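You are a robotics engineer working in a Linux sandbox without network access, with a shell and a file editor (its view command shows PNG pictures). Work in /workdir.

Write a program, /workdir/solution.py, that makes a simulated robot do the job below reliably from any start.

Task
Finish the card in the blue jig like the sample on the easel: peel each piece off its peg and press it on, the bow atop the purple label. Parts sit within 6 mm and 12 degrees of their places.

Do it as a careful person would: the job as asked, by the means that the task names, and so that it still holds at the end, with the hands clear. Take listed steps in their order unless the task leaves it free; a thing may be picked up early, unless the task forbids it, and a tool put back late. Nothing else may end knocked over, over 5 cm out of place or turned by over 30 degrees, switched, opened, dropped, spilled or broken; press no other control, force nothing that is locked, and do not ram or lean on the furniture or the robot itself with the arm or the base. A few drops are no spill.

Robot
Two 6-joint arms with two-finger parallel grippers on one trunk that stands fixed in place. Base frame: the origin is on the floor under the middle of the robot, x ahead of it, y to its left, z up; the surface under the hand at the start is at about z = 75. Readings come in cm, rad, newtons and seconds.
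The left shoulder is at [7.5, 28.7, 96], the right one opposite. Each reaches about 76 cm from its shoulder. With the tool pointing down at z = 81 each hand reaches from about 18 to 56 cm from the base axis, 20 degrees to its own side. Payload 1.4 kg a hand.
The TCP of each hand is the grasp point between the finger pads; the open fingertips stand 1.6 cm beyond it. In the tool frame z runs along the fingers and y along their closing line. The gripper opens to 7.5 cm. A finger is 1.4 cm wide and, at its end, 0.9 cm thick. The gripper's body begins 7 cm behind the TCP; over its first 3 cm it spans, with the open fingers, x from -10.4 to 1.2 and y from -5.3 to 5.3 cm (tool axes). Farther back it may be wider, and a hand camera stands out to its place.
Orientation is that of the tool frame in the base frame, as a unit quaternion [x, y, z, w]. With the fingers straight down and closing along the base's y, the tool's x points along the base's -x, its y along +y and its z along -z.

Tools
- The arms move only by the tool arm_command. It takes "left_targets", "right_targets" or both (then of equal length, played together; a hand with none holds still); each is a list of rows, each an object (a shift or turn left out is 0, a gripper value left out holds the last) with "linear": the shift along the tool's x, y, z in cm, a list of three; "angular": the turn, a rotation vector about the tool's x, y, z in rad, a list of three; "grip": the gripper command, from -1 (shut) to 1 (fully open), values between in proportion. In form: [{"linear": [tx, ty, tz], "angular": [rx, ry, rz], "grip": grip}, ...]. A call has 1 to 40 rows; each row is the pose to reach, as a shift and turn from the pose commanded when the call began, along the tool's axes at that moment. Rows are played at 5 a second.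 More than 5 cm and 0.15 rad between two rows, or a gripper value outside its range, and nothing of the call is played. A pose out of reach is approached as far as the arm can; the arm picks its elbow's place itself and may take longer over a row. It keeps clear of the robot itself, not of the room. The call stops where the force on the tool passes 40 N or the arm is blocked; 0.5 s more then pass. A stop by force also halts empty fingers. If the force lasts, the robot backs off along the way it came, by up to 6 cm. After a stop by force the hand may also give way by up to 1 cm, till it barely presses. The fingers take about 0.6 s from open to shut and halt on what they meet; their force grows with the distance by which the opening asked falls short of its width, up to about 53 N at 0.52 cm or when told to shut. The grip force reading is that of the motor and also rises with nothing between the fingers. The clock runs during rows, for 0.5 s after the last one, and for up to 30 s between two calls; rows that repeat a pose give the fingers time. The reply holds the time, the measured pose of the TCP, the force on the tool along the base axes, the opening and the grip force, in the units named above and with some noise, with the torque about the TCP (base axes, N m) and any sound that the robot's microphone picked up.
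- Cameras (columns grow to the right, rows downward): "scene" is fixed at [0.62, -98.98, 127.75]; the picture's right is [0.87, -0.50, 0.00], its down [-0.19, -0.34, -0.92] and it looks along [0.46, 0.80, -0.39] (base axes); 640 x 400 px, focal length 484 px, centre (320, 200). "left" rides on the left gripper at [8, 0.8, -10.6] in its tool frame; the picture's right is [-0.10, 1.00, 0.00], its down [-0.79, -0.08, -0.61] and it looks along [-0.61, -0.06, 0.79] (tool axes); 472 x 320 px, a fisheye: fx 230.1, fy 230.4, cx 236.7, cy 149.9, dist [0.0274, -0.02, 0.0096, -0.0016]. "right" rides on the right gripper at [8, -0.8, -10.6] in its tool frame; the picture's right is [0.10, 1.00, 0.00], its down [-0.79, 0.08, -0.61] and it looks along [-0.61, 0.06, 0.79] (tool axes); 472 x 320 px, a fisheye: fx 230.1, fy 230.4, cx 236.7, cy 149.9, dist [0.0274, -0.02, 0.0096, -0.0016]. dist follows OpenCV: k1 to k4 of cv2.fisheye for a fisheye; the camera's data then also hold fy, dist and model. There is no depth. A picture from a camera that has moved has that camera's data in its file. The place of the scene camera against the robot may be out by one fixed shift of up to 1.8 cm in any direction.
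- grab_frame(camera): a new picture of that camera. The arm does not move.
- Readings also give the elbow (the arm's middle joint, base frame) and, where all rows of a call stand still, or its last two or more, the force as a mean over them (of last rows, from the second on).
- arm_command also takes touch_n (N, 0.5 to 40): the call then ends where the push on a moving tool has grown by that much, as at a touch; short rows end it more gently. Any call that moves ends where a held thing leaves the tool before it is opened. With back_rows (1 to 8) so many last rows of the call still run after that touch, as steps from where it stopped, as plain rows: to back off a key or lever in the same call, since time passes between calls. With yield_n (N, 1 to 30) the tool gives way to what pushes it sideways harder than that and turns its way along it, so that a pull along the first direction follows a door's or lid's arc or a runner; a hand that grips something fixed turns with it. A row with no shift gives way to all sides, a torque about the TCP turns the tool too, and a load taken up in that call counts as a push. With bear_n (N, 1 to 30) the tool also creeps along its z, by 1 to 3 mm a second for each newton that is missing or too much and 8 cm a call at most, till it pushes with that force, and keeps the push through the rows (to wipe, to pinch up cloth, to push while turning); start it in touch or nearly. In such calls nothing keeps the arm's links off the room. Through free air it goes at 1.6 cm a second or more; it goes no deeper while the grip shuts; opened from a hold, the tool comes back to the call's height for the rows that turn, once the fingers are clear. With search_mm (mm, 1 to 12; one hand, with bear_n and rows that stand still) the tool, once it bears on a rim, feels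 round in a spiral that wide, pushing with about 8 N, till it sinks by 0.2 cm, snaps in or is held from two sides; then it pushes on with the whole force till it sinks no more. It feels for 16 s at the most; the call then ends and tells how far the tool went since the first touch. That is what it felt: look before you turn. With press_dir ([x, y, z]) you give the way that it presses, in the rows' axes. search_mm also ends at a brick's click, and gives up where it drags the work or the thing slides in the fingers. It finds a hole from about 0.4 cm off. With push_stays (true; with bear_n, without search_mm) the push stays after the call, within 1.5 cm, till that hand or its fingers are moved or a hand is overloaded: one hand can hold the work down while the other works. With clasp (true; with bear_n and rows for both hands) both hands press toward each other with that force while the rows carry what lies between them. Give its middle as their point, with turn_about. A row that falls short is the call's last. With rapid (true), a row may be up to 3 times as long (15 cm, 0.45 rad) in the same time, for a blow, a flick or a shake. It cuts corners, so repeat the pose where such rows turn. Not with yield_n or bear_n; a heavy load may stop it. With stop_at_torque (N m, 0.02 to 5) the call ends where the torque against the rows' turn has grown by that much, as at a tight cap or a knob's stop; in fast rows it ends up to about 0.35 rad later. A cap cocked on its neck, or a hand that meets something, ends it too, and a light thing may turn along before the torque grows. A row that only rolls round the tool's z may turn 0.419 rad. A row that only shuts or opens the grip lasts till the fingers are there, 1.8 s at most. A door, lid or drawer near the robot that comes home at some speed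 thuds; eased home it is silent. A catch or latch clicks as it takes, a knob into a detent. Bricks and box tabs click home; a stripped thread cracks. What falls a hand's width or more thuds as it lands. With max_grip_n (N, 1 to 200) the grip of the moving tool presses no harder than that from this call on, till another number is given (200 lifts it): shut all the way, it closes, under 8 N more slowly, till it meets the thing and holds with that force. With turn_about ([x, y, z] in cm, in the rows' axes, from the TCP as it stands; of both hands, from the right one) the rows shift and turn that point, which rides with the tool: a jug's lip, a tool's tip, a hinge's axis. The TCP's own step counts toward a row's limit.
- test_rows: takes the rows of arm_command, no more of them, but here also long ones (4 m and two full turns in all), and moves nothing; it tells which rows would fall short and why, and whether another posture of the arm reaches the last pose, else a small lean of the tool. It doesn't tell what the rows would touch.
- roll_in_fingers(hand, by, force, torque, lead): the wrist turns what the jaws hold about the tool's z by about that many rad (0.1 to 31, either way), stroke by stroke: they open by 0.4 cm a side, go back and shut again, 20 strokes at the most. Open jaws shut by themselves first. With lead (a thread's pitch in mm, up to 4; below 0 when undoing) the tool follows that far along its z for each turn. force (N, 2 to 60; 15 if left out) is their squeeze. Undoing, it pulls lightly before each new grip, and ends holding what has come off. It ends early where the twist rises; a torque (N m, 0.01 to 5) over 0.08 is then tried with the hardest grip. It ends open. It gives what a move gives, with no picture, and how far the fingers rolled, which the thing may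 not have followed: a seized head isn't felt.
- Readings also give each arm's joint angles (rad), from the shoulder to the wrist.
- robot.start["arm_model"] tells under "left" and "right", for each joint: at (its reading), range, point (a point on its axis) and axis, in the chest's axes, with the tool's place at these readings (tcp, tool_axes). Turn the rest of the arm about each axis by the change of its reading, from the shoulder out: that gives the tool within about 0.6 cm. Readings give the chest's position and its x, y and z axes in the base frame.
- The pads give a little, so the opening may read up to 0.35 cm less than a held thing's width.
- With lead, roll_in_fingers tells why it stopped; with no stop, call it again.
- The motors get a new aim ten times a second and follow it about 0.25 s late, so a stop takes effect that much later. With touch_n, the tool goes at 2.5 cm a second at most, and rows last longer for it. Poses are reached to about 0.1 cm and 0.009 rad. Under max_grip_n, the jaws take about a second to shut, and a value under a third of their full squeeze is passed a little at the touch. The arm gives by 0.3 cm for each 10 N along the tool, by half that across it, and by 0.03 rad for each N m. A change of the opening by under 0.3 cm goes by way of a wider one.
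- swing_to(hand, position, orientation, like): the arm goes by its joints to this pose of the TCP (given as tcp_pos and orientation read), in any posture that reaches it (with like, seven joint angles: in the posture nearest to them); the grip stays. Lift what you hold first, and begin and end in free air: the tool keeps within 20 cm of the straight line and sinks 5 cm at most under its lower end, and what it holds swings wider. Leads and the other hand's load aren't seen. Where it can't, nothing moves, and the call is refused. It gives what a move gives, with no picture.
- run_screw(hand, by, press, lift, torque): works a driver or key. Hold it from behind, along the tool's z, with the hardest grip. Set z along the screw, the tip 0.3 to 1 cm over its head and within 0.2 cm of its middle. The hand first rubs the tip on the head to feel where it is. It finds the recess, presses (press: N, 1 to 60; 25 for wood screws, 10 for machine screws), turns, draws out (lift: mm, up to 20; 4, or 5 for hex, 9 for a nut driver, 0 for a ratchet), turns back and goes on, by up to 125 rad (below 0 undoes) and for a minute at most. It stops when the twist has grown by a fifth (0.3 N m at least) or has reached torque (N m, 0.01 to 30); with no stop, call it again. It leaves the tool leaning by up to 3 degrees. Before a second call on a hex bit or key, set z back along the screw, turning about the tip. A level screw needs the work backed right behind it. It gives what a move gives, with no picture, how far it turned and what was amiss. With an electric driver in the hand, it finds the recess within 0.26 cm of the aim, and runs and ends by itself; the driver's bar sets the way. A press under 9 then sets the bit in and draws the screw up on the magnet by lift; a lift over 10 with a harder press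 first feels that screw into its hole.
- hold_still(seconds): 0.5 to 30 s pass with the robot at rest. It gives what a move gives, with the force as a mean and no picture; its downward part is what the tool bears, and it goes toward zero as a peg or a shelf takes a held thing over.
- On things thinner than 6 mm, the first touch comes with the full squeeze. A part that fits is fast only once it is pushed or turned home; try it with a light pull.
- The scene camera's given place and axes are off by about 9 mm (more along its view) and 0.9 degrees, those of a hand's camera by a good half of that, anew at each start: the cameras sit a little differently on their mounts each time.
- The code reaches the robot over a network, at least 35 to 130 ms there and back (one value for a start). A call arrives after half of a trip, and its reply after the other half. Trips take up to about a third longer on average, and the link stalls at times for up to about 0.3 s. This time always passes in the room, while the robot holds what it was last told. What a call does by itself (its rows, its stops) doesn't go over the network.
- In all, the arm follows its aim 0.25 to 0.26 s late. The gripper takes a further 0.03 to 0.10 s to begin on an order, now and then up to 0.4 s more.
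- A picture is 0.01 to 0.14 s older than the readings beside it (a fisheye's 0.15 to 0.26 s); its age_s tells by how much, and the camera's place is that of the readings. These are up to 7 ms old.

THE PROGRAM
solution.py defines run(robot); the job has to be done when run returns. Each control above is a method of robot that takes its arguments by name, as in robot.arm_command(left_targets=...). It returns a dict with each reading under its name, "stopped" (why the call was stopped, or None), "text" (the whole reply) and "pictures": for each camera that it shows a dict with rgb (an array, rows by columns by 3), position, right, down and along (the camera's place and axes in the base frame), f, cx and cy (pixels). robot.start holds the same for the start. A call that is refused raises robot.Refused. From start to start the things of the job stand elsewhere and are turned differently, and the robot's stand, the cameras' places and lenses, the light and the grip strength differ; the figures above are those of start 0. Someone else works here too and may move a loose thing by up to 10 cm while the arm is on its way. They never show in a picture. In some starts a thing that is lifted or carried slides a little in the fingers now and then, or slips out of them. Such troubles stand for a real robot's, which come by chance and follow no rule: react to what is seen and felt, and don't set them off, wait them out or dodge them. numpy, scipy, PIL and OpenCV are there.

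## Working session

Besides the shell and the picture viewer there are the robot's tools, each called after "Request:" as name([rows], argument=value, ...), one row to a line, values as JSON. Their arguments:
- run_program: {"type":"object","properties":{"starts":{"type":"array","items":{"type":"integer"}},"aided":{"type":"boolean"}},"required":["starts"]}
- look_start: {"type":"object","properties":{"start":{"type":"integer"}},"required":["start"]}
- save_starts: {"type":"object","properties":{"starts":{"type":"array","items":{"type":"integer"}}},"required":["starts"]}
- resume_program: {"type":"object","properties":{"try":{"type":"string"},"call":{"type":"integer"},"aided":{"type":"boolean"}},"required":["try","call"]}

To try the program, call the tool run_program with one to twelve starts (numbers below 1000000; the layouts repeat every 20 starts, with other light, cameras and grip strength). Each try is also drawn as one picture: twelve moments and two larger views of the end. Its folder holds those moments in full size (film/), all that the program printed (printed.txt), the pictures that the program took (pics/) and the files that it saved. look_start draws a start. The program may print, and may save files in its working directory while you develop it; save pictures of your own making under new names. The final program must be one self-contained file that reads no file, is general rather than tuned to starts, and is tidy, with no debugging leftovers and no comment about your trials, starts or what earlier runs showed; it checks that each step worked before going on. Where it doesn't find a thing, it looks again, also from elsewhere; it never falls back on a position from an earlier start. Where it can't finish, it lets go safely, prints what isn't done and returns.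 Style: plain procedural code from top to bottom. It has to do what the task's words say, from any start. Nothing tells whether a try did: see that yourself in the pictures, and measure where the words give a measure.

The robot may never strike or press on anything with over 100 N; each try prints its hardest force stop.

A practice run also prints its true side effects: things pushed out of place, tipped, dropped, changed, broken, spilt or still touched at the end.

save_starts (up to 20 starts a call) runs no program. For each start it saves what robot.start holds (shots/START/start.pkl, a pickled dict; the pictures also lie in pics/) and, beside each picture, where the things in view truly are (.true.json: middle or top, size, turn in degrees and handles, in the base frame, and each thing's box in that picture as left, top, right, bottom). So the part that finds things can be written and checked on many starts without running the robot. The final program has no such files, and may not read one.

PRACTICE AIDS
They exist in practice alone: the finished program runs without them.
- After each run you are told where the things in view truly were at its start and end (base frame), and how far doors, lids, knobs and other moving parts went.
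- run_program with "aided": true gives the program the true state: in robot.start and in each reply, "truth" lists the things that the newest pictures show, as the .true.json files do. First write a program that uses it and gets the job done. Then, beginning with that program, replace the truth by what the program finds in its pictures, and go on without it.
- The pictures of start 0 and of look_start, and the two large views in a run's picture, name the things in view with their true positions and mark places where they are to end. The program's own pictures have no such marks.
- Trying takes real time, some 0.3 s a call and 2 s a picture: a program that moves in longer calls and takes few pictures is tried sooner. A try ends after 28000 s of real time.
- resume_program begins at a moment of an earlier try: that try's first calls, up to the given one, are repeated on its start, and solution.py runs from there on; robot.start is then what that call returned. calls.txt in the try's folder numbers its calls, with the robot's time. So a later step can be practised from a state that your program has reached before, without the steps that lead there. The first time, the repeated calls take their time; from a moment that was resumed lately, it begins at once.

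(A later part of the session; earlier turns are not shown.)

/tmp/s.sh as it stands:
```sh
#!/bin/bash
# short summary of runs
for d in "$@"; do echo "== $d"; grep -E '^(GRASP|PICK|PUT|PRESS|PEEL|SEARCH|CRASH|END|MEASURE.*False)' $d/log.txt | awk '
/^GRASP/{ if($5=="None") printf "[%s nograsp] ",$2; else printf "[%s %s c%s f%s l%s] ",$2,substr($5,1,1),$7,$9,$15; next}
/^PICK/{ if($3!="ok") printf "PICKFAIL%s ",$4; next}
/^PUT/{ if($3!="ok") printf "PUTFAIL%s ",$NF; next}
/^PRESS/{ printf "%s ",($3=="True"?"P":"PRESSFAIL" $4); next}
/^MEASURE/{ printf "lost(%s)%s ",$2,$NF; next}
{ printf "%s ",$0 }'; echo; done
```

Request:
run_program(starts=[17,19,31,37,39,27], aided=true)

```text
start 17: the program ran to its end; ended at 1263 s after 566 calls; force stops 0; side effects: none; picture: runs/039_start17/film.png
truly, at the start (base frame, cm): moon sticker middle [38.8, -12.0, 75.2], turned 23.0 degrees; round label sticker middle [17.4, -16.8, 75.6], turned -122.0 degrees; pumpkin sticker middle [24.3, 2.5, 75.6], turned -121.0 degrees; bat sticker middle [38.0, -3.4, 75.2], turned 40.0 degrees; banner sticker middle [36.0, -24.4, 75.2], turned -93.0 degrees; ribbon bow middle [16.1, -5.8, 75.4], turned 131.0 degrees; bare black card middle [26.5, 11.0, 75.7], turned -90.0 degrees; glue stick cap middle [45.0, 9.5, 82.8], turned 90.0 degrees; glue stick middle [45.0, 9.5, 79.0], turned 90.0 degrees; sample easel middle [24.9, 25.8, 82.5], turned -86.0 degrees; punch lever middle [52.8, -8.5, 80.4], turned to -0.0 degrees (shut 0.0, open 17.0); tablet middle [56.5, -37.4, 75.8], turned 90.0 degrees; circle punch middle [53.0, -8.5, 77.3], turned 90.0 degrees; purple card strip middle [57.0, 0.5, 75.0], turned 93.0 degrees; burnisher middle [63.0, -22.1, 75.2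], turned 90.0 degrees
truly, at the end (base frame, cm): moon sticker middle [29.8, 11.0, 76.0], turned -78.0 degrees; round label sticker middle [29.5, 10.4, 76.4], turned -90.0 degrees; pumpkin sticker middle [23.3, 13.7, 76.0], turned -90.0 degrees; bat sticker middle [24.5, 9.0, 76.0], turned -90.0 degrees; banner sticker middle [21.7, 8.9, 76.0], turned -90.0 degrees; ribbon bow middle [16.1, -5.8, 75.4], turned 131.0 degrees; sample easel middle [24.9, 25.8, 82.5], turned -86.0 degrees; tablet middle [56.5, -37.4, 75.8], turned 90.0 degrees; glue stick cap middle [45.0, 9.5, 82.8], turned 87.0 degrees; bare black card middle [26.5, 11.1, 75.7], turned -90.0 degrees; glue stick middle [45.0, 9.5, 79.0], turned 87.0 degrees; punch lever middle [52.8, -8.5, 80.4], turned to -0.0 degrees (shut 0.0, open 17.0); press crank middle [71.0, 30.9, 88.2], turned to 0.0 degrees (shut 0.0, open 1440.0); bare acrylic block middle [59.9, -57.1, 75.9], turned 130.0 degrees; circle punch middle [53.0, -8.5, 77.3], turned 90.0 degrees; burnisher middle [63.0, -22.1, 75.2], turned 90.0 degrees
truly, parts that move: punch lever turns from 0 (shut) to 17 (open) degrees: -0 at the start, -0 to -0 on the way, -0 at the end; steel roller turns from -10 (shut) to 1100 (open) degrees: 0 at the start, 0 to 0 on the way, 0 at the end; press crank turns from 0 (shut) to 1440 (open) degrees: 0 at the start, 0 to 0 on the way, 0 at the end; tablet power key slides from 0 (shut) to 2 (open) mm: -0 at the start, -0 to -0 on the way, -0 at the end
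Not done: bow

start 19: the program ran to its end; ended at 1052 s after 531 calls; force stops 0; side effects: none; picture: runs/039_start19/film.png
truly, at the start (base frame, cm): moon sticker middle [23.6, 5.7, 76.0], turned 154.0 degrees; round label sticker middle [17.2, -23.2, 75.2], turned -118.0 degrees; pumpkin sticker middle [39.7, -16.6, 75.2], turned -171.0 degrees; bat sticker middle [17.0, -11.9, 75.6], turned -177.0 degrees; banner sticker middle [34.8, -10.7, 75.7], turned -99.0 degrees; ribbon bow middle [35.2, 3.6, 76.0], turned -62.0 degrees; glue stick cap middle [45.0, 9.5, 82.8], turned 90.0 degrees; bare black card middle [26.5, 11.0, 75.7], turned -90.0 degrees; glue stick middle [45.0, 9.5, 79.0], turned 90.0 degrees; sample easel middle [36.8, 26.8, 82.5], turned -94.0 degrees; punch lever middle [52.8, -8.5, 80.4], turned to -0.0 degrees (shut 0.0, open 17.0); circle punch middle [53.0, -8.5, 77.3], turned 90.0 degrees; purple card strip middle [57.0, 0.5, 75.0], turned 93.0 degrees; craft button middle [66.5, -2.5, 75.1], turned 90.0 degrees; tablet middle [56.5, -37.4, 75.8], turned 90.0 degrees; burnisher middle [63.0, -22.1, 75.2], turned 90.0 degrees
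truly, at the end (base frame, cm): moon sticker middle [29.7, 10.7, 76.0], turned 174.0 degrees; round label sticker middle [29.4, 10.5, 76.4], turned -90.0 degrees; pumpkin sticker middle [23.3, 13.7, 76.0], turned -89.0 degrees; bat sticker middle [24.5, 9.1, 76.0], turned -91.0 degrees; banner sticker middle [21.6, 8.9, 76.0], turned -90.0 degrees; ribbon bow middle [30.4, 10.0, 77.0], turned -87.0 degrees; sample easel middle [36.8, 26.8, 82.5], turned -94.0 degrees; tablet middle [56.5, -37.4, 75.8], turned 90.0 degrees; tablet power key middle [53.0, -23.7, 75.8], slid to -0.0 (shut 0.0, open 0.2); glue stick cap middle [45.0, 9.5, 82.8], turned 90.0 degrees; bare black card middle [26.5, 11.0, 75.7], turned -90.0 degrees; glue stick middle [45.0, 9.5, 79.0], turned 90.0 degrees; punch lever middle [52.8, -8.5, 80.4], turned to -0.0 degrees (shut 0.0, open 17.0); bare acrylic block middle [59.9, -57.1, 75.9], turned 130.0 degrees; press crank middle [71.0, 30.9, 88.2], turned to 0.0 degrees (shut 0.0, open 1440.0); circle punch middle [53.0, -8.5, 77.3], turned 90.0 degrees
truly, parts that move: punch lever turns from 0 (shut) to 17 (open) degrees: -0 at the start, -0 to -0 on the way, -0 at the end; steel roller turns from -10 (shut) to 1100 (open) degrees: 0 at the start, 0 to 0 on the way, 0 at the end; press crank turns from 0 (shut) to 1440 (open) degrees: 0 at the start, 0 to 0 on the way, 0 at the end; tablet power key slides from 0 (shut) to 2 (open) mm: -0 at the start, -0 to -0 on the way, -0 at the end
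All six pieces are pressed on in their places.

start 31: the program ran to its end; ended at 933 s after 462 calls; force stops 0; side effects: none; picture: runs/039_start31/film.png
truly, at the start (base frame, cm): moon sticker middle [47.8, 6.4, 75.9], turned 150.0 degrees; round label sticker middle [46.9, -13.5, 75.8], turned 41.0 degrees; pumpkin sticker middle [56.0, -18.1, 75.2], turned 6.0 degrees; bat sticker middle [58.6, -8.7, 75.2], turned -28.0 degrees; banner sticker middle [36.5, -10.2, 75.2], turned 58.0 degrees; ribbon bow middle [46.0, -4.6, 76.0], turned 177.0 degrees; bare black card middle [46.5, 16.0, 75.7], turned -90.0 degrees; glue stick cap middle [65.0, 14.5, 82.8], turned 90.0 degrees; sample easel middle [53.8, 35.9, 82.5], turned -73.0 degrees; glue stick middle [65.0, 14.5, 79.0], turned 90.0 degrees
truly, at the end (base frame, cm): moon sticker middle [49.8, 15.8, 76.0], turned -143.0 degrees; round label sticker middle [49.6, 15.6, 76.4], turned -90.0 degrees; pumpkin sticker middle [43.3, 18.8, 76.0], turned -89.0 degrees; bat sticker middle [44.3, 14.0, 76.0], turned -90.0 degrees; banner sticker middle [41.5, 13.8, 76.0], turned -91.0 degrees; ribbon bow middle [50.1, 15.5, 77.0], turned -89.0 degrees; sample easel middle [53.8, 35.9, 82.5], turned -73.0 degrees; bare black card middle [46.5, 16.1, 75.7], turned -90.0 degrees; glue stick cap middle [65.0, 14.5, 82.8], turned 90.0 degrees; glue stick middle [65.0, 14.5, 79.0], turned 90.0 degrees
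truly, parts that move: punch lever turns from 0 (shut) to 17 (open) degrees: -0 at the start, -0 to -0 on the way, -0 at the end; press crank turns from 0 (shut) to 1440 (open) degrees: 0 at the start, 0 to 0 on the way, 0 at the end; steel roller turns from -10 (shut) to 1100 (open) degrees: 0 at the start, 0 to 0 on the way, 0 at the end; tablet power key slides from 0 (shut) to 2 (open) mm: -0 at the start, -0 to -0 on the way, -0 at the end
All six pieces are pressed on in their places.

start 37: the program ran to its end; ended at 1748 s after 798 calls; force stops 0; side effects: none; picture: runs/039_start37/film.png
truly, at the start (base frame, cm): moon sticker middle [38.8, -12.0, 75.2], turned 23.0 degrees; round label sticker middle [17.4, -16.8, 75.6], turned -122.0 degrees; pumpkin sticker middle [24.3, 2.5, 75.6], turned -121.0 degrees; bat sticker middle [38.0, -3.4, 75.2], turned 40.0 degrees; banner sticker middle [36.0, -24.4, 75.2], turned -93.0 degrees; ribbon bow middle [16.1, -5.8, 75.4], turned 131.0 degrees; bare black card middle [26.5, 11.0, 75.7], turned -90.0 degrees; glue stick cap middle [45.0, 9.5, 82.8], turned 90.0 degrees; sample easel middle [25.1, 25.4, 82.5], turned -86.0 degrees; glue stick middle [45.0, 9.5, 79.0], turned 90.0 degrees; tablet middle [56.5, -37.4, 75.8], turned 90.0 degrees; punch lever middle [52.8, -8.5, 80.4], turned to -0.0 degrees (shut 0.0, open 17.0); circle punch middle [53.0, -8.5, 77.3], turned 90.0 degrees; purple card strip middle [57.0, 0.5, 75.0], turned 93.0 degrees; burnisher middle [63.0, -22.1, 75.2], turned 90.0 degrees
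truly, at the end (base frame, cm): moon sticker middle [30.6, 11.4, 76.0], turned -124.0 degrees; round label sticker middle [30.1, 11.0, 76.4], turned -91.0 degrees; pumpkin sticker middle [23.4, 13.7, 76.0], turned -90.0 degrees; bat sticker middle [24.6, 9.0, 76.0], turned -90.0 degrees; banner sticker middle [21.6, 8.9, 76.0], turned -90.0 degrees; ribbon bow middle [15.2, -5.6, 75.4], turned 106.0 degrees; sample easel middle [25.1, 25.4, 82.5], turned -86.0 degrees; tablet middle [56.5, -37.4, 75.8], turned 90.0 degrees; glue stick cap middle [45.0, 9.5, 82.8], turned 90.0 degrees; bare black card middle [26.5, 11.0, 75.7], turned -90.0 degrees; glue stick middle [45.0, 9.5, 79.0], turned 90.0 degrees; press crank middle [71.0, 30.9, 88.2], turned to 0.0 degrees (shut 0.0, open 1440.0); punch lever middle [52.8, -8.5, 80.4], turned to -0.0 degrees (shut 0.0, open 17.0); bare acrylic block middle [59.9, -57.1, 75.9], turned 130.0 degrees; circle punch middle [53.0, -8.5, 77.3], turned 90.0 degrees; burnisher middle [63.0, -22.1, 75.2], turned 90.0 degrees
truly, parts that move: punch lever turns from 0 (shut) to 17 (open) degrees: -0 at the start, -0 to -0 on the way, -0 at the end; steel roller turns from -10 (shut) to 1100 (open) degrees: 0 at the start, 0 to 0 on the way, 0 at the end; press crank turns from 0 (shut) to 1440 (open) degrees: 0 at the start, 0 to 0 on the way, 0 at the end; tablet power key slides from 0 (shut) to 2 (open) mm: -0 at the start, -0 to -0 on the way, -0 at the end
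Not done: moon, label, bow

start 39: the program ran to its end; ended at 1507 s after 852 calls; force stops 0; side effects: none; picture: runs/039_start39/film.png
truly, at the start (base frame, cm): moon sticker middle [23.6, 5.7, 76.0], turned 154.0 degrees; round label sticker middle [17.2, -23.2, 75.2], turned -118.0 degrees; pumpkin sticker middle [39.7, -16.6, 75.2], turned -171.0 degrees; bat sticker middle [17.0, -11.9, 75.6], turned -177.0 degrees; banner sticker middle [34.8, -10.7, 75.7], turned -99.0 degrees; ribbon bow middle [35.2, 3.6, 76.0], turned -62.0 degrees; glue stick cap middle [45.0, 9.5, 82.8], turned 90.0 degrees; bare black card middle [26.5, 11.0, 75.7], turned -90.0 degrees; sample easel middle [36.8, 26.8, 82.5], turned -94.0 degrees; glue stick middle [45.0, 9.5, 79.0], turned 90.0 degrees; punch lever middle [52.8, -8.5, 80.4], turned to -0.0 degrees (shut 0.0, open 17.0); circle punch middle [53.0, -8.5, 77.3], turned 90.0 degrees; purple card strip middle [57.0, 0.5, 75.0], turned 93.0 degrees; burnisher middle [63.0, -22.1, 75.2], turned 90.0 degrees; button dish middle [65.5, -11.0, 76.2], turned 90.0 degrees; tablet middle [56.5, -37.4, 75.8], turned 90.0 degrees
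truly, at the end (base frame, cm): moon sticker middle [29.6, 10.9, 76.0], turned 174.0 degrees; round label sticker middle [29.5, 10.8, 76.6], turned -99.0 degrees; pumpkin sticker middle [23.3, 13.6, 76.0], turned -89.0 degrees; bat sticker middle [24.4, 9.0, 76.0], turned -90.0 degrees; banner sticker middle [21.5, 9.0, 76.0], turned -90.0 degrees; ribbon bow middle [30.5, 10.2, 77.1], turned -86.0 degrees; sample easel middle [36.8, 26.8, 82.5], turned -94.0 degrees; tablet middle [56.5, -37.4, 75.8], turned 90.0 degrees; tablet power key middle [53.0, -23.7, 75.8], slid to -0.0 (shut 0.0, open 0.2); glue stick cap middle [45.0, 9.5, 82.8], turned 90.0 degrees; bare black card middle [26.5, 11.0, 75.7], turned -90.0 degrees; glue stick middle [45.0, 9.5, 79.0], turned 90.0 degrees; punch lever middle [52.8, -8.5, 80.4], turned to -0.0 degrees (shut 0.0, open 17.0); press crank middle [71.0, 30.9, 88.2], turned to 0.0 degrees (shut 0.0, open 1440.0); bare acrylic block middle [59.9, -57.1, 75.9], turned 130.0 degrees; circle punch middle [53.0, -8.5, 77.3], turned 90.0 degrees
truly, parts that move: punch lever turns from 0 (shut) to 17 (open) degrees: -0 at the start, -0 to -0 on the way, -0 at the end; steel roller turns from -10 (shut) to 1100 (open) degrees: 0 at the start, 0 to 0 on the way, 0 at the end; press crank turns from 0 (shut) to 1440 (open) degrees: 0 at the start, 0 to 0 on the way, 0 at the end; tablet power key slides from 0 (shut) to 2 (open) mm: -0 at the start, -0 to -0 on the way, -0 at the end
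All six pieces are pressed on in their places.

start 27: the program ran to its end; ended at 809 s after 411 calls; force stops 0; side effects: none; picture: runs/039_start27/film.png
truly, at the start (base frame, cm): moon sticker middle [35.4, 13.8, 76.0], turned 125.0 degrees; round label sticker middle [41.7, -9.6, 75.2], turned 98.0 degrees; pumpkin sticker middle [41.4, -1.9, 75.6], turned 136.0 degrees; bat sticker middle [30.8, 4.3, 75.8], turned -152.0 degrees; banner sticker middle [24.2, 12.3, 75.5], turned 156.0 degrees; ribbon bow middle [21.9, 5.7, 75.4], turned 45.0 degrees; sample easel middle [32.1, 36.7, 82.5], turned -92.0 degrees; bare black card middle [31.5, 21.0, 75.7], turned -90.0 degrees; glue stick cap middle [50.0, 19.5, 82.8], turned 90.0 degrees; glue stick middle [50.0, 19.5, 79.0], turned 90.0 degrees; tablet middle [61.5, -27.4, 75.8], turned 90.0 degrees; punch lever middle [57.8, 1.5, 80.4], turned to -0.0 degrees (shut 0.0, open 17.0); purple card strip middle [62.0, 10.5, 75.0], turned 93.0 degrees; circle punch middle [58.0, 1.5, 77.3], turned 90.0 degrees; bare acrylic block middle [64.9, -47.1, 75.9], turned 130.0 degrees
truly, at the end (base frame, cm): moon sticker middle [34.7, 20.7, 76.0], turned 43.0 degrees; round label sticker middle [34.4, 20.6, 76.4], turned -89.0 degrees; pumpkin sticker middle [28.3, 23.6, 76.0], turned -88.0 degrees; bat sticker middle [29.5, 19.0, 76.0], turned -90.0 degrees; banner sticker middle [26.6, 18.9, 76.0], turned -89.0 degrees; ribbon bow middle [35.4, 20.6, 77.0], turned -86.0 degrees; sample easel middle [32.1, 36.7, 82.5], turned -92.0 degrees; bare black card middle [31.5, 21.0, 75.7], turned -90.0 degrees; glue stick cap middle [50.0, 19.5, 82.8], turned 90.0 degrees; glue stick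 middle [50.0, 19.5, 79.0], turned 90.0 degrees; tablet middle [61.5, -27.4, 75.8], turned 90.0 degrees; bare acrylic block middle [64.9, -47.1, 75.9], turned 130.0 degrees
truly, parts that move: punch lever turns from 0 (shut) to 17 (open) degrees: -0 at the start, -0 to -0 on the way, -0 at the end; press crank turns from 0 (shut) to 1440 (open) degrees: 0 at the start, 0 to 0 on the way, 0 at the end; steel roller turns from -10 (shut) to 1100 (open) degrees: 0 at the start, 0 to 0 on the way, 0 at the end; tablet power key slides from 0 (shut) to 2 (open) mm: -0 at the start, -0 to -0 on the way, -0 at the end
All six pieces are pressed on in their places.
```

```bash
cd /workdir; /tmp/s.sh runs/039_*; grep -vE '^    #|^   (look|fit)' runs/039_start37/log.txt | grep -E '^(MEASURE|GRASP|PICK|PUT|PEEL|PRESS|CHECK|  hover|  touch|  rim|  held)' | awk '/moon try/{f=1} f' | cut -c1-160 | head -130
```

```text
== runs/039_start17
SEARCH ['bat', 'banner', 'pumpkin', 'moon', 'label', 'bow'] [bat r c1.7 f1 l0] P [banner r c1.1 f1 l0] P [pumpkin l c7.0 f1 l-15] P lost(moon)#194 [moon r c1.4 f1 l0] P [label l c9.2 f1 l-7] P lost(bow)#308 SEARCH ['bow'] lost(bow)#324 SEARCH ['bow'] SEARCH ['bow'] [bow l c30.5 f0 l-15] lost(bow)#402 lost(bow)#408 lost(bow)#414 SEARCH ['bow'] lost(bow)#432 SEARCH ['bow'] lost(bow)#448 SEARCH ['bow'] lost(bow)#461 SEARCH ['bow'] lost(bow)#479 lost(bow)#485 SEARCH ['bow'] lost(bow)#522 SEARCH ['bow'] END calls 566 t 1263.3 real 1231 
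== runs/039_start19
SEARCH ['bat', 'banner', 'pumpkin', 'moon', 'label', 'bow'] [moon l c0.5 f1 l0] P [bat l c10.2 f0 l-15] [bat r c1.1 f1 l0] P [banner r c8.3 f0 l0] [banner l c0.7 f1 l0] P [pumpkin r c4.1 f1 l0] P [label r c13.6 f0 l-11] [label l c0.5 f1 l0] P [bow l c2.8 f1 l-9] [bow l c1.4 f1 l0] PEEL True P P P P END calls 531 t 1051.9 real 968 
== runs/039_start27
SEARCH ['bat', 'banner', 'pumpkin', 'moon', 'label', 'bow'] [bat l c0.6 f1 l0] P [banner r c8.3 f0 l9] [banner l c0.6 f1 l0] P [pumpkin l c3.5 f1 l0] P [moon l c1.7 f1 l0] P [label l c2.2 f1 l0] P [bow l c3.6 f1 l-10] P P P P END calls 411 t 808.9 real 757 
== runs/039_start31
SEARCH ['bat', 'banner', 'pumpkin', 'moon', 'label', 'bow'] [bat r c9.3 f1 l29] P [banner l c4.4 f1 l0] P [pumpkin r c10.9 f0 l9] [pumpkin l c3.5 f1 l9] P [moon l c0.6 f1 l0] P [label r c5.5 f0 l0] [label l c0.8 f1 l0] P [bow l c3.8 f1 l9] P P P P END calls 462 t 932.5 real 856 
== runs/039_start37
SEARCH ['bat', 'banner', 'pumpkin', 'moon', 'label', 'bow'] [bat r c1.7 f1 l0] P [banner r c1.1 f1 l0] PICKFAIL#109 lost(banner)#115 [banner r c0.9 f1 l0] P [pumpkin l c7.0 f1 l-11] P [moon r c1.5 f1 l0] P [label l c9.4 f1 l-7] P [bow l c28.6 f0 l-11] [bow l c28.5 f0 l-12] PICKFAIL#350 [bow l c32.3 f0 l-15] PICKFAIL#367 [bow l c34.6 f0 l-12] PICKFAIL#385 [bow l c38.3 f0 l-15] PICKFAIL#406 [bow l c41.6 f0 l-11] PICKFAIL#426 lost(bow)#432 SEARCH ['bow'] SEARCH ['bow'] lost(bow)#498 lost(bow)#504 [bow l c1.5 f1 l0] PICKFAIL#523 lost(bow)#529 SEARCH ['bow'] lost(bow)#541 [banner r c20.9 f1 l3] [banner r c20.9 f1 l3] PICKFAIL#575 [banner l c3.7 f1 l0] PEEL True [banner l c2.2 f1 l0] P [bat r c5.8 f1 l7] PICKFAIL#702 [bat l c7.2 f1 l-9] PICKFAIL#728 [bat r c6.0 f1 l-9] PEEL True P END calls 798 t 1747.6 real 1645 
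== runs/039_start39
SEARCH ['bat', 'banner', 'pumpkin', 'moon', 'label', 'bow'] [moon l c0.5 f1 l0] P [bat l c12.2 f1 l-7] [bat r c1.1 f1 l0] SEARCH ['label'] P [banner r c7.3 f0 l0] [banner l c0.6 f1 l0] P [pumpkin r c4.1 f1 l0] P [label r c13.7 f0 l-11] [label l c0.5 f1 l0] P [bow l c3.4 f1 l0] [bow l c1.0 f1 l0] PICKFAIL#452 [bow l c1.2 f1 l0] PEEL True PICKFAIL#483 [bow l c1.6 f1 l0] P [bow l c10.2 f0 l9] PEEL True [label l c0.5 f1 l0] PEEL True P [bow l c0.1 f1 l0] [bow l c1.1 f1 l0] PEEL True [bow l c1.3 f1 l0] PEEL True [bow l c1.3 f1 l0] PEEL True P P P P END calls 852 t 1506.6 real 1397 
MEASURE moon try 1 True (23.02 12.29 0.40 y-0 t0) true(23.0 12.3 0.2 y113 t0) miss 24.62 0 #220
GRASP moon ready True right cost 1.5 final 1 fall 0.00 w 5.9/7.2 lean 0 (23.02 12.29 0.04 y45 t0)
  hover (23.17 12.40 0.04 y45 t0) (23.17 12.40 0.40 y-0 t0) true(23.0 12.3 0.2 y113 t0)
  touch -0.31
  held (0.10 -0.25 -0.61 y45 t0) -> (0.05 -0.05 -0.61 y45 t0) gap 5.82 at (23.23 12.33 2.88 y0 t1) true(23.1 12.1 2.4 y113 t0)
PICK moon ok #238
  held (0.05 -0.05 -0.61 y45 t0) -> (0.09 -0.03 -0.61 y45 t0) gap 5.82 at (0.33 3.28 3.28 y-140 t0) true(0.4 3.5 2.8 y-34 t1)
  held (0.09 -0.03 -0.61 y45 t0) -> (0.08 -0.02 -0.61 y45 t1) gap 5.82 at (0.15 3.22 2.56 y-140 t0) true(0.2 3.5 2.1 y-34 t0)
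  touch -0.01
PUT moon ok (0.12 3.24 1.19 y-140 t0) #247
MEASURE moon try 2 True (0.15 3.45 1.20 y-0 t0) true(0.2 3.5 1.0 y-34 t0) miss 0.26 0 #255
  touch -0.06
PRESS moon True #269
MEASURE label try 1 True (27.78 -9.24 0.72 y-33 t12) true(27.8 -9.1 0.6 y-32 t12) miss 29.82 36 #275
GRASP label ready True left cost 9.4 final 1 fall 0.06 w 3.6/4.9 lean -7 (27.79 -8.94 0.59 y-93 t8)
  hover (27.79 -8.94 0.59 y-93 t8) (27.78 -9.24 0.72 y-33 t12) true(27.8 -9.1 0.6 y-32 t12)
  touch -0.47
  held (0.49 0.28 -0.52 y-61 t19) -> (0.49 0.28 -0.52 y-61 t19) gap 3.52 at (27.72 -8.82 2.74 y-33 t12) true(28.1 -9.0 2.7 y-31 t13)
PICK label ok #298
  held (0.49 0.28 -0.52 y-61 t19) -> (0.48 -0.01 -0.52 y-63 t19) gap 3.52 at (0.81 3.79 4.68 y2 t1) true(0.8 3.8 4.5 y1 t2)
  held (0.48 -0.01 -0.52 y-63 t19) -> (0.49 0.01 -0.51 y-63 t19) gap 3.52 at (0.58 2.87 2.95 y0 t1) true(0.6 2.9 2.8 y0 t1)
  touch -0.05
PUT label ok (0.48 2.90 1.57 y0 t0) #308
MEASURE label try 2 True (0.55 2.92 1.60 y-2 t0) true(0.6 2.9 1.4 y0 t0) miss 0.02 2 #316
  touch -0.10
PRESS label True #327
MEASURE bow try 1 True (16.77 -10.37 0.28 y-142 t0) true(16.8 -10.4 0.4 y-139 t0) miss 21.61 142 #333
GRASP bow ready True left cost 28.6 final 0 fall 0.00 w 1.2/2.5 lean -11 (17.85 -9.37 0.28 y-87 t12)
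MEASURE bow try 2 True (16.78 -10.37 0.28 y-142 t0) true(16.8 -10.4 0.4 y-139 t0) miss 21.62 142 #339
GRASP bow ready True left cost 28.5 final 0 fall 0.00 w 1.2/2.5 lean -12 (17.86 -9.37 0.28 y-87 t12)
  hover (17.86 -9.37 0.28 y-87 t12) (16.78 -10.37 0.28 y-142 t0) true(16.8 -10.4 0.4 y-139 t0)
  touch 0.37
PICK bow FAILED #350
MEASURE bow try 3 True (16.76 -10.38 0.28 y-142 t0) true(16.8 -10.4 0.4 y-139 t0) miss 21.61 142 #356
GRASP bow ready True left cost 32.3 final 0 fall 0.00 w 1.2/1.9 lean -15 (17.85 -9.46 0.39 y-87 t16)
  hover (17.85 -9.46 0.39 y-87 t16) (16.76 -10.38 0.28 y-142 t0) true(16.8 -10.4 0.4 y-139 t0)
  touch 0.43
PICK bow FAILED #367
MEASURE bow try 4 True (16.77 -10.38 0.28 y-142 t0) true(16.8 -10.4 0.4 y-139 t0) miss 21.62 142 #373
GRASP bow ready True left cost 34.6 final 0 fall 0.00 w 1.2/2.5 lean -12 (17.86 -9.38 0.28 y-87 t12)
  hover (17.86 -9.38 0.28 y-87 t12) (16.77 -10.38 0.28 y-142 t0) true(16.8 -10.4 0.4 y-139 t0)
  touch 0.34
PICK bow FAILED #385
MEASURE bow try 5 True (16.77 -10.37 0.28 y-142 t0) true(16.8 -10.4 0.4 y-139 t0) miss 21.61 142 #391
GRASP bow ready True left cost 38.3 final 0 fall 0.00 w 1.2/1.9 lean -15 (17.87 -9.46 0.39 y-87 t16)
  hover (17.87 -9.46 0.39 y-87 t16) (16.77 -10.37 0.28 y-142 t0) true(16.8 -10.4 0.4 y-139 t0)
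  touch 0.15
PICK bow FAILED #406
MEASURE bow try 6 True (16.76 -10.37 0.28 y-141 t0) true(16.8 -10.4 0.4 y-139 t0) miss 21.60 141 #412
GRASP bow ready True left cost 41.6 final 0 fall 0.00 w 1.2/1.9 lean -11 (17.84 -9.37 0.28 y-86 t12)
  hover (17.84 -9.37 0.28 y-86 t12) (16.76 -10.37 0.28 y-141 t0) true(16.8 -10.4 0.4 y-139 t0)
  touch 0.01
PICK bow FAILED #426
MEASURE bow try 7 False None true(16.6 -11.3 0.4 y-164 t0)  #432
CHECK bat True (1.97 -2.01 1.20 y0 t0) true(2.0 -2.1 1.0 y0 t0)
CHECK banner True (1.97 -4.79 1.20 y0 t0) true(2.0 -4.8 1.0 y1 t0)
CHECK pumpkin True (-2.67 -3.09 1.20 y1 t0) true(-2.6 -3.1 1.0 y0 t0)
CHECK moon True (0.08 3.40 1.20 y-0 t0) true(0.1 3.4 1.0 y-34 t0)
CHECK label True (0.52 2.89 1.60 y-0 t0) true(0.5 2.9 1.4 y0 t0)
CHECK bow False None true(16.6 -11.3 0.4 y-164 t0)
MEASURE bow try 8 False (3.32 -6.46 1.34 y3 t7) true(16.6 -11.3 0.4 y-164 t0)  #498
MEASURE bow try 9 False (3.76 -6.35 1.25 y4 t7) true(16.6 -11.3 0.4 y-164 t0)  #504
MEASURE bow try 10 True (3.26 -6.40 1.28 y2 t7) true(16.6 -11.3 0.4 y-164 t0) miss 10.60 7 #510
GRASP bow ready True left cost 1.5 final 1 fall 0.00 w 3.4/4.7 lean 0 (3.23 -6.09 1.16 y-88 t6)
  hover (3.23 -6.09 1.16 y-88 t6) (3.26 -6.40 1.28 y2 t7) true(16.6 -11.3 0.4 y-164 t0)
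  touch -0.05
PICK bow FAILED #523
MEASURE bow try 11 False None true(16.6 -11.3 0.4 y-164 t0)  #529
MEASURE bow try 12 False (-4.76 -2.86 1.61 y-93 t21) true(16.6 -11.3 0.4 y-164 t0)  #541
CHECK bat True (1.95 -2.01 1.20 y0 t0) true(2.0 -2.1 1.0 y0 t0)
CHECK banner False (1.59 -5.26 1.20 y-8 t0) true(1.6 -5.3 1.0 y-9 t0)
CHECK pumpkin True (-2.71 -3.10 1.20 y-0 t0) true(-2.7 -3.1 1.0 y0 t0)
CHECK moon True (0.05 3.41 1.20 y-0 t0) true(0.1 3.4 1.0 y-34 t0)
CHECK label True (0.50 2.88 1.60 y-0 t0) true(0.5 2.9 1.4 y0 t0)
CHECK bow False (-4.76 -2.86 1.61 y-93 t21) true(16.6 -11.3 0.4 y-164 t0)
MEASURE banner try 5 True (1.59 -5.26 1.20 y-9 t0) true(1.6 -5.3 1.0 y-9 t0) miss 0.61 9 #553
GRASP banner ready True right cost 20.9 final 1 fall 0.00 w 3.2/4.5 lean 3 (2.89 -5.86 0.89 y-64 t4)
MEASURE banner try 6 True (1.58 -5.25 1.20 y-9 t0) true(1.6 -5.3 1.0 y-9 t0) miss 0.62 9 #559
GRASP banner ready True right cost 20.9 final 1 fall 0.00 w 3.2/4.5 lean 3 (2.87 -5.85 0.89 y-64 t4)
  hover (2.87 -5.85 0.89 y-64 t4) (1.58 -5.25 1.20 y-9 t0) true(1.6 -5.3 1.0 y-9 t0)
  touch -0.11
PICK banner FAILED #575
MEASURE banner try 7 True (2.06 -3.78 1.66 y-69 t3) true(2.1 -3.7 1.0 y-67 t0) miss 1.15 69 #581
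GRASP banner ready True left cost 3.7 final 1 fall 0.50 w 5.0/6.3 lean 0 (2.05 -3.79 1.23 y-159 t0)
  hover (1.80 -3.84 1.24 y-158 t0) (1.82 -3.83 1.67 y-68 t3) true(2.1 -3.7 1.0 y-67 t0)
  touch -0.43
  rim 65
  rim 67
PEEL True
  held (-0.01 -0.11 -0.84 y-90 t2) -> (-0.00 -0.02 -0.84 y-90 t3) gap 4.95 at (1.84 -3.66 3.87 y-68 t3) true(2.2 -3.5 3.2 y-68 t0)
PICK banner ok #608
  held (-0.00 -0.02 -0.84 y-90 t3) -> (-0.02 0.01 -0.83 y-90 t3) gap 4.95 at (15.80 -1.81 3.58 y-59 t1) true(16.2 -1.6 2.9 y-60 t3)
  held (-0.02 0.01 -0.83 y-90 t3) -> (-0.02 0.02 -0.83 y-90 t4) gap 4.95 at (15.89 -1.95 2.43 y-60 t0) true(16.3 -1.8 1.7 y-60 t3)
  touch -0.07
PUT banner ok (16.22 -2.15 1.06 y-60 t0) #617
MEASURE banner try 8 True (16.48 -1.91 1.00 y-61 t0) true(16.5 -1.9 0.8 y-61 t0) miss 14.73 61 #625
GRASP banner ready True left cost 2.2 final 1 fall 0.40 w 5.0/6.3 lean 0 (16.48 -1.91 0.64 y-151 t0)
  hover (16.48 -1.89 0.64 y-151 t0) (16.48 -1.89 1.00 y-61 t0) true(16.5 -1.9 0.8 y-61 t0)
  touch -0.04
  held (0.10 0.05 -0.33 y-90 t0) -> (0.04 -0.00 -0.33 y-90 t1) gap 4.93 at (16.51 -1.80 2.80 y-61 t1) true(16.5 -1.8 2.7 y-61 t0)
PICK banner ok #643
  held (0.04 -0.00 -0.33 y-90 t1) -> (0.10 -0.00 -0.33 y-90 t1) gap 4.93 at (1.99 -4.87 3.72 y0 t0) true(2.0 -4.9 3.6 y0 t0)
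  held (0.10 -0.00 -0.33 y-90 t1) -> (0.10 -0.00 -0.33 y-90 t1) gap 4.93 at (2.10 -4.74 2.60 y0 t0) true(2.1 -4.8 2.5 y0 t0)
  touch 0.00
PUT banner ok (2.01 -4.71 1.23 y0 t0) #655
MEASURE banner try 9 True (2.11 -4.88 1.20 y-0 t0) true(2.2 -4.9 1.0 y0 t0) miss 0.08 0 #663
  touch -0.07
PRESS banner True #673
CHECK bat False (1.80 -2.74 1.20 y-7 t0) true(3.6 -0.4 1.0 y-28 t1)
CHECK banner True (2.09 -4.87 1.20 y-1 t0) true(2.2 -4.9 1.0 y0 t0)
CHECK pumpkin True (-2.67 -3.09 1.20 y0 t0) true(-2.6 -3.1 1.0 y0 t0)
CHECK moon True (0.10 3.41 1.20 y-0 t0) true(0.1 3.4 1.0 y-34 t0)
CHECK label True (0.53 2.89 1.60 y-0 t0) true(0.5 2.9 1.4 y0 t0)
CHECK bow False (-4.76 -2.86 1.61 y-93 t21) true(16.6 -11.3 0.4 y-164 t0)
MEASURE bat try 3 True (3.62 -0.40 1.36 y-28 t7) true(3.6 -0.4 1.0 y-28 t1) miss 2.17 29 #685
GRASP bat ready True right cost 5.8 final 1 fall 0.49 w 4.6/5.9 lean 7 (3.55 -0.26 1.08 y-98 t8)
  hover (3.53 -0.35 1.09 y-98 t8) (3.60 -0.49 1.37 y-27 t7) true(3.6 -0.4 1.0 y-28 t1)
  touch -0.10
PICK bat FAILED #702
MEASURE bat try 4 True (3.12 -0.32 1.41 y-28 t10) true(3.1 -0.3 1.0 y-28 t0) miss 1.92 29 #708
GRASP bat ready True left cost 7.2 final 1 fall 0.27 w 4.6/5.9 lean -9 (2.92 -0.66 1.25 y-103 t10)
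  hover (2.89 -0.78 1.27 y-103 t10) (3.08 -0.43 1.43 y-28 t10) true(3.1 -0.3 1.0 y-28 t0)
  touch -0.18
PICK bat FAILED #728
MEASURE bat try 5 True (2.12 -0.53 1.37 y-25 t8) true(2.2 -0.5 1.0 y-25 t0) miss 1.37 26 #734
GRASP bat ready True right cost 6.0 final 1 fall 0.41 w 4.6/5.9 lean -9 (1.95 -0.87 1.08 y-101 t10)
  hover (2.01 -0.92 1.08 y-101 t10) (2.18 -0.58 1.37 y-25 t8) true(2.2 -0.5 1.0 y-25 t0)
  touch -0.18
  rim 73
  rim 72
```

```bash
cd /workdir; awk '/^MEASURE bow try 1/{f=1} f' runs/039_start39/log.txt | grep -E '^(MEASURE|GRASP|PICK|PUT|PEEL|PRESS|CHECK (label|bow)|  hover|  touch|  held|   fit)' | cut -c1-150
```

```text
MEASURE bow try 1 True (7.24 8.67 0.88 y25 t29) true(7.4 8.7 1.0 y28 t31) miss 8.31 39 #410
GRASP bow ready True left cost 3.4 final 1 fall 0.26 w 0.8/1.5 lean 0 (7.00 8.86 0.84 y-153 t0)
   fit bow (7.18 8.68 0.90 y26 t29) [1.] [0.9]
   fit bow (7.19 8.66 0.91 y26 t29) [0.86] [0.88]
  hover (6.94 8.85 0.87 y-153 t0) (7.19 8.66 0.91 y26 t29) true(7.4 8.7 1.0 y28 t31)
  touch -0.02
   fit bow (6.95 8.45 2.99 y27 t29) [0.49] [0.9]
  held (0.04 -0.38 0.05 y-178 t29) -> (0.32 -0.32 -0.10 y180 t29) gap 0.75 at (6.95 8.45 2.99 y27 t29) true(7.4 8.7 2.9 y32 t12)
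PICK bow ok #425
   fit bow (0.61 3.72 4.13 y-0 t0) [0.52] [0.65]
  held (0.32 -0.32 -0.10 y180 t29) -> (0.32 -0.32 -0.10 y180 t29) gap 0.75 at (0.74 3.72 4.13 y-0 t1) true(1.2 3.8 4.3 y4 t17)
   fit bow (0.48 3.81 3.06 y-0 t0) [0.51] [0.82]
  held (0.32 -0.32 -0.10 y180 t29) -> (0.38 -0.34 -0.13 y-180 t29) gap 0.75 at (0.48 3.81 3.06 y-0 t0) true(1.0 3.9 3.2 y3 t17)
  touch 0.08
PUT bow ok (0.57 3.91 2.13 y0 t0) #435
   fit bow (1.21 3.95 2.09 y3 t10) [1.] [0.84]
MEASURE bow try 2 True (1.11 3.95 1.88 y3 t0) true(1.2 4.0 2.0 y3 t0) miss 0.57 3 #443
GRASP bow ready True left cost 1.0 final 1 fall 0.00 w 0.8/2.1 lean 0 (1.10 4.25 1.82 y-177 t0)
   fit bow (1.12 3.96 1.88 y2 t0) [0.98] [0.78]
   fit bow (1.13 3.97 1.88 y2 t0) [0.96] [0.75]
  hover None (1.12 3.96 1.88 y2 t0) true(1.2 4.0 2.0 y3 t0)
PICK bow FAILED #452
   fit bow (1.24 3.97 2.00 y3 t4) [1.] [0.85]
   fit bow (1.24 3.97 1.88 y3 t0) [1.] [0.85]
MEASURE bow try 3 True (1.10 3.96 2.06 y3 t13) true(1.2 4.0 2.0 y3 t0) miss 0.58 13 #458
GRASP bow ready True left cost 1.2 final 1 fall 0.00 w 3.4/4.7 lean 0 (1.02 4.26 1.84 y-87 t13)
   fit bow (1.23 3.92 2.03 y8 t13) [1.] [0.82]
   fit bow (1.24 3.90 2.03 y9 t13) [1.] [0.78]
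  hover (1.13 4.20 1.82 y-81 t13) (1.24 3.90 2.03 y9 t13) true(1.2 4.0 2.0 y3 t0)
  touch -0.16
PEEL True
  held (0.27 -0.01 -0.41 y-90 t1) -> None gap 0.0 at None true(-0.1 3.9 2.0 y20 t0)
PICK bow FAILED #483
   fit bow (-0.13 3.79 1.99 y21 t7) [1.] [0.96]
   fit bow (-0.12 3.81 1.88 y21 t0) [1.] [0.96]
MEASURE bow try 4 True (-0.13 3.80 1.88 y20 t0) true(-0.1 3.9 2.0 y20 t0) miss 0.69 20 #489
GRASP bow ready True left cost 1.6 final 1 fall 0.00 w 1.0/2.3 lean 0 (-0.27 4.08 1.82 y-153 t0)
   fit bow (-0.13 3.81 1.88 y19 t0) [1.] [0.94]
   fit bow (-0.13 3.80 1.88 y18 t0) [0.95] [0.94]
  hover (-0.26 4.09 1.82 y-155 t0) (-0.13 3.80 1.88 y18 t0) true(-0.1 3.9 2.0 y20 t0)
  touch -0.07
   fit bow (-0.05 3.78 3.79 y26 t0) [0.49] [0.86]
  held (-0.01 -0.20 -0.12 y-173 t0) -> (-0.03 -0.31 -0.12 y180 t0) gap 0.78 at (-0.05 3.78 3.79 y26 t0) true(-0.2 3.8 3.9 y26 t3)
PICK bow ok #503
   fit bow (0.42 3.81 3.95 y0 t0) [0.49] [0.9]
  held (-0.03 -0.31 -0.12 y180 t0) -> (-0.02 -0.35 -0.12 y-180 t0) gap 0.8 at (0.42 3.81 3.95 y0 t0) true(0.3 3.9 4.1 y1 t3)
   fit bow (0.59 3.82 3.06 y-0 t0) [0.49] [0.87]
  held (-0.02 -0.35 -0.12 y-180 t0) -> (0.01 -0.31 -0.12 y-180 t1) gap 0.8 at (0.59 3.82 3.06 y-0 t0) true(0.5 3.9 3.2 y0 t3)
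  touch -0.12
PUT bow ok (0.59 3.87 1.88 y-0 t0) #512
   fit bow (0.55 3.84 1.96 y1 t2) [1.] [0.95]
   fit bow (0.54 3.84 1.88 y1 t0) [1.] [0.95]
MEASURE bow try 5 True (0.50 3.83 2.05 y1 t9) true(0.5 3.9 2.0 y1 t0) miss 0.18 9 #520
  touch -0.24
PRESS bow True #532
CHECK label False (-0.03 2.79 1.60 y12 t0) true(0.1 2.8 1.4 y11 t0)
CHECK bow False (0.44 3.78 2.06 y2 t9) true(0.6 3.8 2.0 y1 t0)
   fit bow (0.52 3.77 1.88 y0 t0) [1.] [0.93]
MEASURE bow try 6 True (0.51 3.78 1.88 y0 t0) true(0.6 3.8 2.0 y1 t0) miss 0.07 0 #544
GRASP bow ready False left cost 10.2 final 0 fall 0.08 w 3.6/4.9 lean 9 (0.53 4.30 1.69 y-104 t10)
   fit bow (0.50 3.81 1.88 y1 t0) [1.] [0.88]
   fit bow (0.51 3.84 1.88 y0 t0) [1.] [0.83]
  hover (0.53 4.36 1.69 y-104 t10) (0.51 3.84 1.88 y0 t0) true(0.6 3.8 2.0 y1 t0)
  touch -0.15
PEEL True
   fit bow (0.57 3.91 4.05 y-0 t1) [0.83] [0.86]
  held (0.48 -0.05 -0.45 y-104 t10) -> (0.37 -0.08 -0.43 y-104 t9) gap 3.51 at (0.57 3.91 4.05 y-0 t1) true(0.6 3.7 4.2 y1 t0)
PICK bow ok #565
   fit bow (8.57 13.20 2.67 y-29 t2) [0.82] [0.9]
  held (0.37 -0.08 -0.43 y-104 t9) -> (0.45 -0.09 -0.45 y-104 t8) gap 3.51 at (8.57 13.20 2.67 y-29 t2) true(8.6 13.2 2.8 y-28 t1)
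   fit bow (9.11 12.92 1.62 y-28 t1) [0.82] [0.89]
  held (0.45 -0.09 -0.45 y-104 t8) -> (0.46 -0.11 -0.45 y-106 t7) gap 3.51 at (9.11 12.92 1.62 y-28 t1) true(9.1 12.9 1.7 y-30 t2)
  touch 0.01
PUT bow ok (8.95 12.85 0.34 y-30 t0) #574
   fit label (0.11 2.72 1.81 y-0 t9) [1.] [0.97]
   fit label (0.11 2.72 1.60 y-0 t0) [1.] [0.97]
MEASURE label try 4 True (0.12 2.69 1.60 y14 t0) true(0.1 2.7 1.4 y15 t0) miss 0.48 14 #582
GRASP label ready True left cost 0.5 final 1 fall 0.00 w 3.6/4.9 lean 0 (0.12 2.69 1.24 y-121 t0)
   fit label (0.09 2.69 1.60 y14 t0) [1.] [0.97]
   fit label (0.10 2.67 1.60 y14 t0) [1.] [0.98]
  hover (0.10 2.67 1.24 y-121 t0) (0.10 2.67 1.60 y14 t0) true(0.1 2.7 1.4 y15 t0)
  touch -0.20
PEEL True
   fit label (0.08 2.68 3.88 y14 t0) [0.75] [0.96]
  held (-0.07 0.01 -0.49 y-135 t0) -> (-0.02 0.00 -0.49 y-135 t0) gap 3.55 at (0.08 2.68 3.88 y14 t0) true(0.1 2.7 3.6 y15 t0)
PICK label ok #606
   fit label (0.52 2.86 3.81 y1 t1) [0.75] [0.97]
  held (-0.02 0.00 -0.49 y-135 t0) -> (-0.01 0.01 -0.49 y-135 t1) gap 3.55 at (0.52 2.86 3.81 y1 t1) true(0.5 2.9 3.6 y1 t0)
   fit label (0.62 2.95 2.86 y0 t1) [0.75] [0.97]
  held (-0.01 0.01 -0.49 y-135 t1) -> (-0.00 -0.01 -0.49 y-135 t1) gap 3.55 at (0.62 2.95 2.86 y0 t1) true(0.6 3.0 2.6 y1 t1)
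  touch -0.06
PUT label ok (0.48 2.82 1.64 y-0 t0) #615
   fit label (0.51 2.87 1.79 y-0 t8) [1.] [0.96]
   fit label (0.50 2.87 1.60 y-0 t0) [1.] [0.97]
MEASURE label try 5 True (0.53 2.85 1.60 y-0 t0) true(0.5 2.9 1.4 y1 t0) miss 0.06 0 #623
  touch -0.10
PRESS label True #634
   fit bow (8.79 12.74 0.46 y-30 t14) [1.] [0.97]
   fit bow (8.86 12.82 0.28 y-32 t0) [1.] [0.96]
MEASURE bow try 7 True (8.89 12.81 0.28 y-30 t0) true(9.0 12.8 0.4 y-31 t0) miss 12.35 30 #640
GRASP bow ready True left cost 0.1 final 1 fall 0.00 w 3.4/4.7 lean 0 (9.04 13.07 0.05 y-120 t0)
   fit bow (8.88 12.84 0.28 y-32 t0) [1.] [0.94]
   fit bow (8.82 12.86 0.28 y-31 t0) [1.] [0.93]
  hover (8.97 13.11 0.05 y-121 t0) (8.82 12.86 0.28 y-31 t0) true(9.0 12.8 0.4 y-31 t0)
  touch -0.05
   fit bow (9.01 12.77 2.34 y-30 t1) [0.77] [0.93]
  held (0.33 0.08 -0.28 y-90 t0) -> (0.35 0.00 -0.28 y-91 t1) gap 3.29 at (9.01 12.77 2.34 y-30 t1) true(9.2 12.7 2.4 y-31 t0)
PICK bow ok #655
   fit bow (0.59 3.81 4.07 y-1 t1) [0.76] [0.78]
  held (0.35 0.00 -0.28 y-91 t1) -> (0.25 0.00 -0.28 y-90 t1) gap 3.29 at (0.59 3.81 4.07 y-1 t1) true(0.6 3.6 4.2 y-1 t1)
   fit bow (0.53 3.77 3.00 y3 t1) [0.77] [0.82]
  held (0.25 0.00 -0.28 y-90 t1) -> (0.37 0.01 -0.28 y-92 t2) gap 3.29 at (0.53 3.77 3.00 y3 t1) true(0.6 3.7 3.2 y1 t2)
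  touch -0.11
PUT bow ok (0.54 3.68 1.83 y0 t0) #664
   fit bow (0.52 3.72 2.04 y-1 t8) [1.] [0.93]
   fit bow (0.50 3.74 1.88 y-1 t0) [1.] [0.93]
MEASURE bow try 8 True (0.39 3.69 2.10 y-1 t9) true(0.5 3.7 2.0 y-2 t0) miss 0.31 10 #672
GRASP bow ready True left cost 1.1 final 1 fall 0.00 w 0.8/2.1 lean 0 (0.35 4.00 2.05 y179 t2)
   fit bow (0.35 3.76 2.11 y-2 t9) [0.99] [0.91]
   fit bow (0.36 3.75 2.10 y-4 t9) [0.93] [0.89]
  hover (0.34 4.06 2.06 y176 t2) (0.36 3.75 2.10 y-4 t9) true(0.5 3.7 2.0 y-2 t0)
  touch -0.16
PEEL True
   fit bow (0.19 3.79 4.28 y-4 t10) [0.44] [0.88]
  held (-0.00 -0.34 -0.25 y-180 t9) -> (0.07 -0.36 -0.26 y180 t9) gap 0.73 at (0.19 3.79 4.28 y-4 t10) true(0.4 3.8 4.2 y0 t1)
PICK bow ok #694
   fit bow (0.68 3.78 4.15 y-0 t0) [0.45] [0.9]
  held (0.07 -0.36 -0.26 y180 t9) -> (0.05 -0.38 -0.26 y-180 t9) gap 0.72 at (0.68 3.78 4.15 y-0 t0) true(0.9 3.9 4.1 y3 t9)
   fit bow (0.61 3.84 3.08 y-0 t0) [0.46] [0.88]
  held (0.05 -0.38 -0.26 y-180 t9) -> (0.09 -0.36 -0.26 y180 t9) gap 0.72 at (0.61 3.84 3.08 y-0 t0) true(0.9 3.9 3.0 y3 t9)
  touch -0.10
PUT bow ok (0.52 3.87 2.06 y0 t0) #705
   fit bow (0.86 3.90 1.99 y4 t7) [1.] [0.93]
   fit bow (0.85 3.90 1.88 y4 t0) [1.] [0.93]
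MEASURE bow try 9 True (0.82 3.90 2.05 y4 t14) true(0.9 3.9 2.0 y4 t0) miss 0.32 14 #713
GRASP bow ready True left cost 1.3 final 1 fall 0.00 w 0.8/2.1 lean 0 (0.74 4.15 1.95 y-174 t8)
   fit bow (0.67 3.93 2.07 y0 t14) [0.96] [0.88]
   fit bow (0.65 3.92 2.07 y-1 t14) [0.96] [0.84]
  hover (0.60 4.17 1.97 y-179 t9) (0.65 3.92 2.07 y-1 t14) true(0.9 3.9 2.0 y4 t0)
  touch -0.10
PEEL True
   fit bow (0.78 3.91 4.22 y-1 t13) [0.48] [0.85]
  held (0.07 -0.35 -0.22 y180 t11) -> (0.06 -0.34 -0.22 y-180 t11) gap 0.79 at (0.78 3.91 4.22 y-1 t13) true(1.0 4.0 4.2 y3 t3)
PICK bow ok #734
   fit bow (0.48 3.76 4.06 y0 t0) [0.48] [0.89]
  held (0.06 -0.34 -0.22 y-180 t11) -> (0.07 -0.38 -0.22 y-180 t11) gap 0.79 at (0.48 3.76 4.06 y0 t0) true(0.6 3.9 4.1 y2 t11)
   fit bow (0.48 3.82 3.09 y0 t0) [0.48] [0.87]
  held (0.07 -0.38 -0.22 y-180 t11) -> (0.10 -0.35 -0.23 y180 t11) gap 0.79 at (0.48 3.82 3.09 y0 t0) true(0.7 3.9 3.1 y2 t11)
  touch -0.04
PUT bow ok (0.53 3.95 1.97 y0 t0) #744
   fit bow (0.83 3.84 2.00 y2 t5) [1.] [0.94]
   fit bow (0.83 3.84 1.88 y3 t0) [1.] [0.94]
MEASURE bow try 10 True (0.81 3.84 2.06 y3 t13) true(0.8 3.9 2.0 y3 t1) miss 0.30 13 #752
GRASP bow ready True left cost 1.3 final 1 fall 0.00 w 0.8/2.1 lean 0 (0.74 4.10 1.96 y-176 t8)
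   fit bow (0.65 3.87 2.08 y-0 t13) [0.98] [0.87]
   fit bow (0.64 3.86 2.08 y-3 t13) [0.97] [0.84]
  hover (0.59 4.12 1.99 y179 t9) (0.64 3.86 2.08 y-3 t13) true(0.8 3.9 2.0 y3 t1)
  touch -0.25
PEEL True
   fit bow (0.67 3.70 4.33 y-3 t13) [0.45] [0.87]
  held (-0.09 -0.38 -0.22 y-180 t10) -> (-0.10 -0.41 -0.21 y-180 t10) gap 0.81 at (0.67 3.70 4.33 y-3 t13) true(0.8 3.8 4.3 y3 t6)
PICK bow ok #777
   fit bow (0.46 3.75 4.17 y-0 t1) [0.45] [0.89]
  held (-0.10 -0.41 -0.21 y-180 t10) -> (-0.08 -0.39 -0.22 y-180 t10) gap 0.81 at (0.46 3.75 4.17 y-0 t1) true(0.6 3.9 4.2 y5 t9)
   fit bow (0.56 3.91 3.08 y0 t1) [0.45] [0.91]
  held (-0.08 -0.39 -0.22 y-180 t10) -> (-0.05 -0.40 -0.22 y-180 t10) gap 0.81 at (0.56 3.91 3.08 y0 t1) true(0.8 4.0 3.1 y5 t10)
  touch 0.08
PUT bow ok (0.66 4.14 2.12 y-0 t1) #787
   fit bow (0.80 4.05 2.07 y3 t9) [1.] [0.92]
MEASURE bow try 11 True (0.77 4.06 1.88 y3 t0) true(0.8 4.1 2.1 y4 t6) miss 0.31 3 #795
  touch 0.01
PRESS bow True #805
CHECK label True (0.13 3.05 1.60 y-10 t0) true(0.2 3.0 1.6 y-9 t6)
CHECK bow True (0.75 4.08 1.88 y4 t0) true(0.8 4.0 2.1 y4 t6)
  touch -0.17
PRESS bat True #822
  touch -0.26
PRESS banner True #834
  touch -0.07
PRESS pumpkin True #845
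CHECK label True (0.14 3.07 1.60 y-10 t0) true(0.2 3.0 1.6 y-9 t6)
CHECK bow True (0.75 4.07 1.88 y4 t0) true(0.8 4.0 2.1 y4 t6)
```

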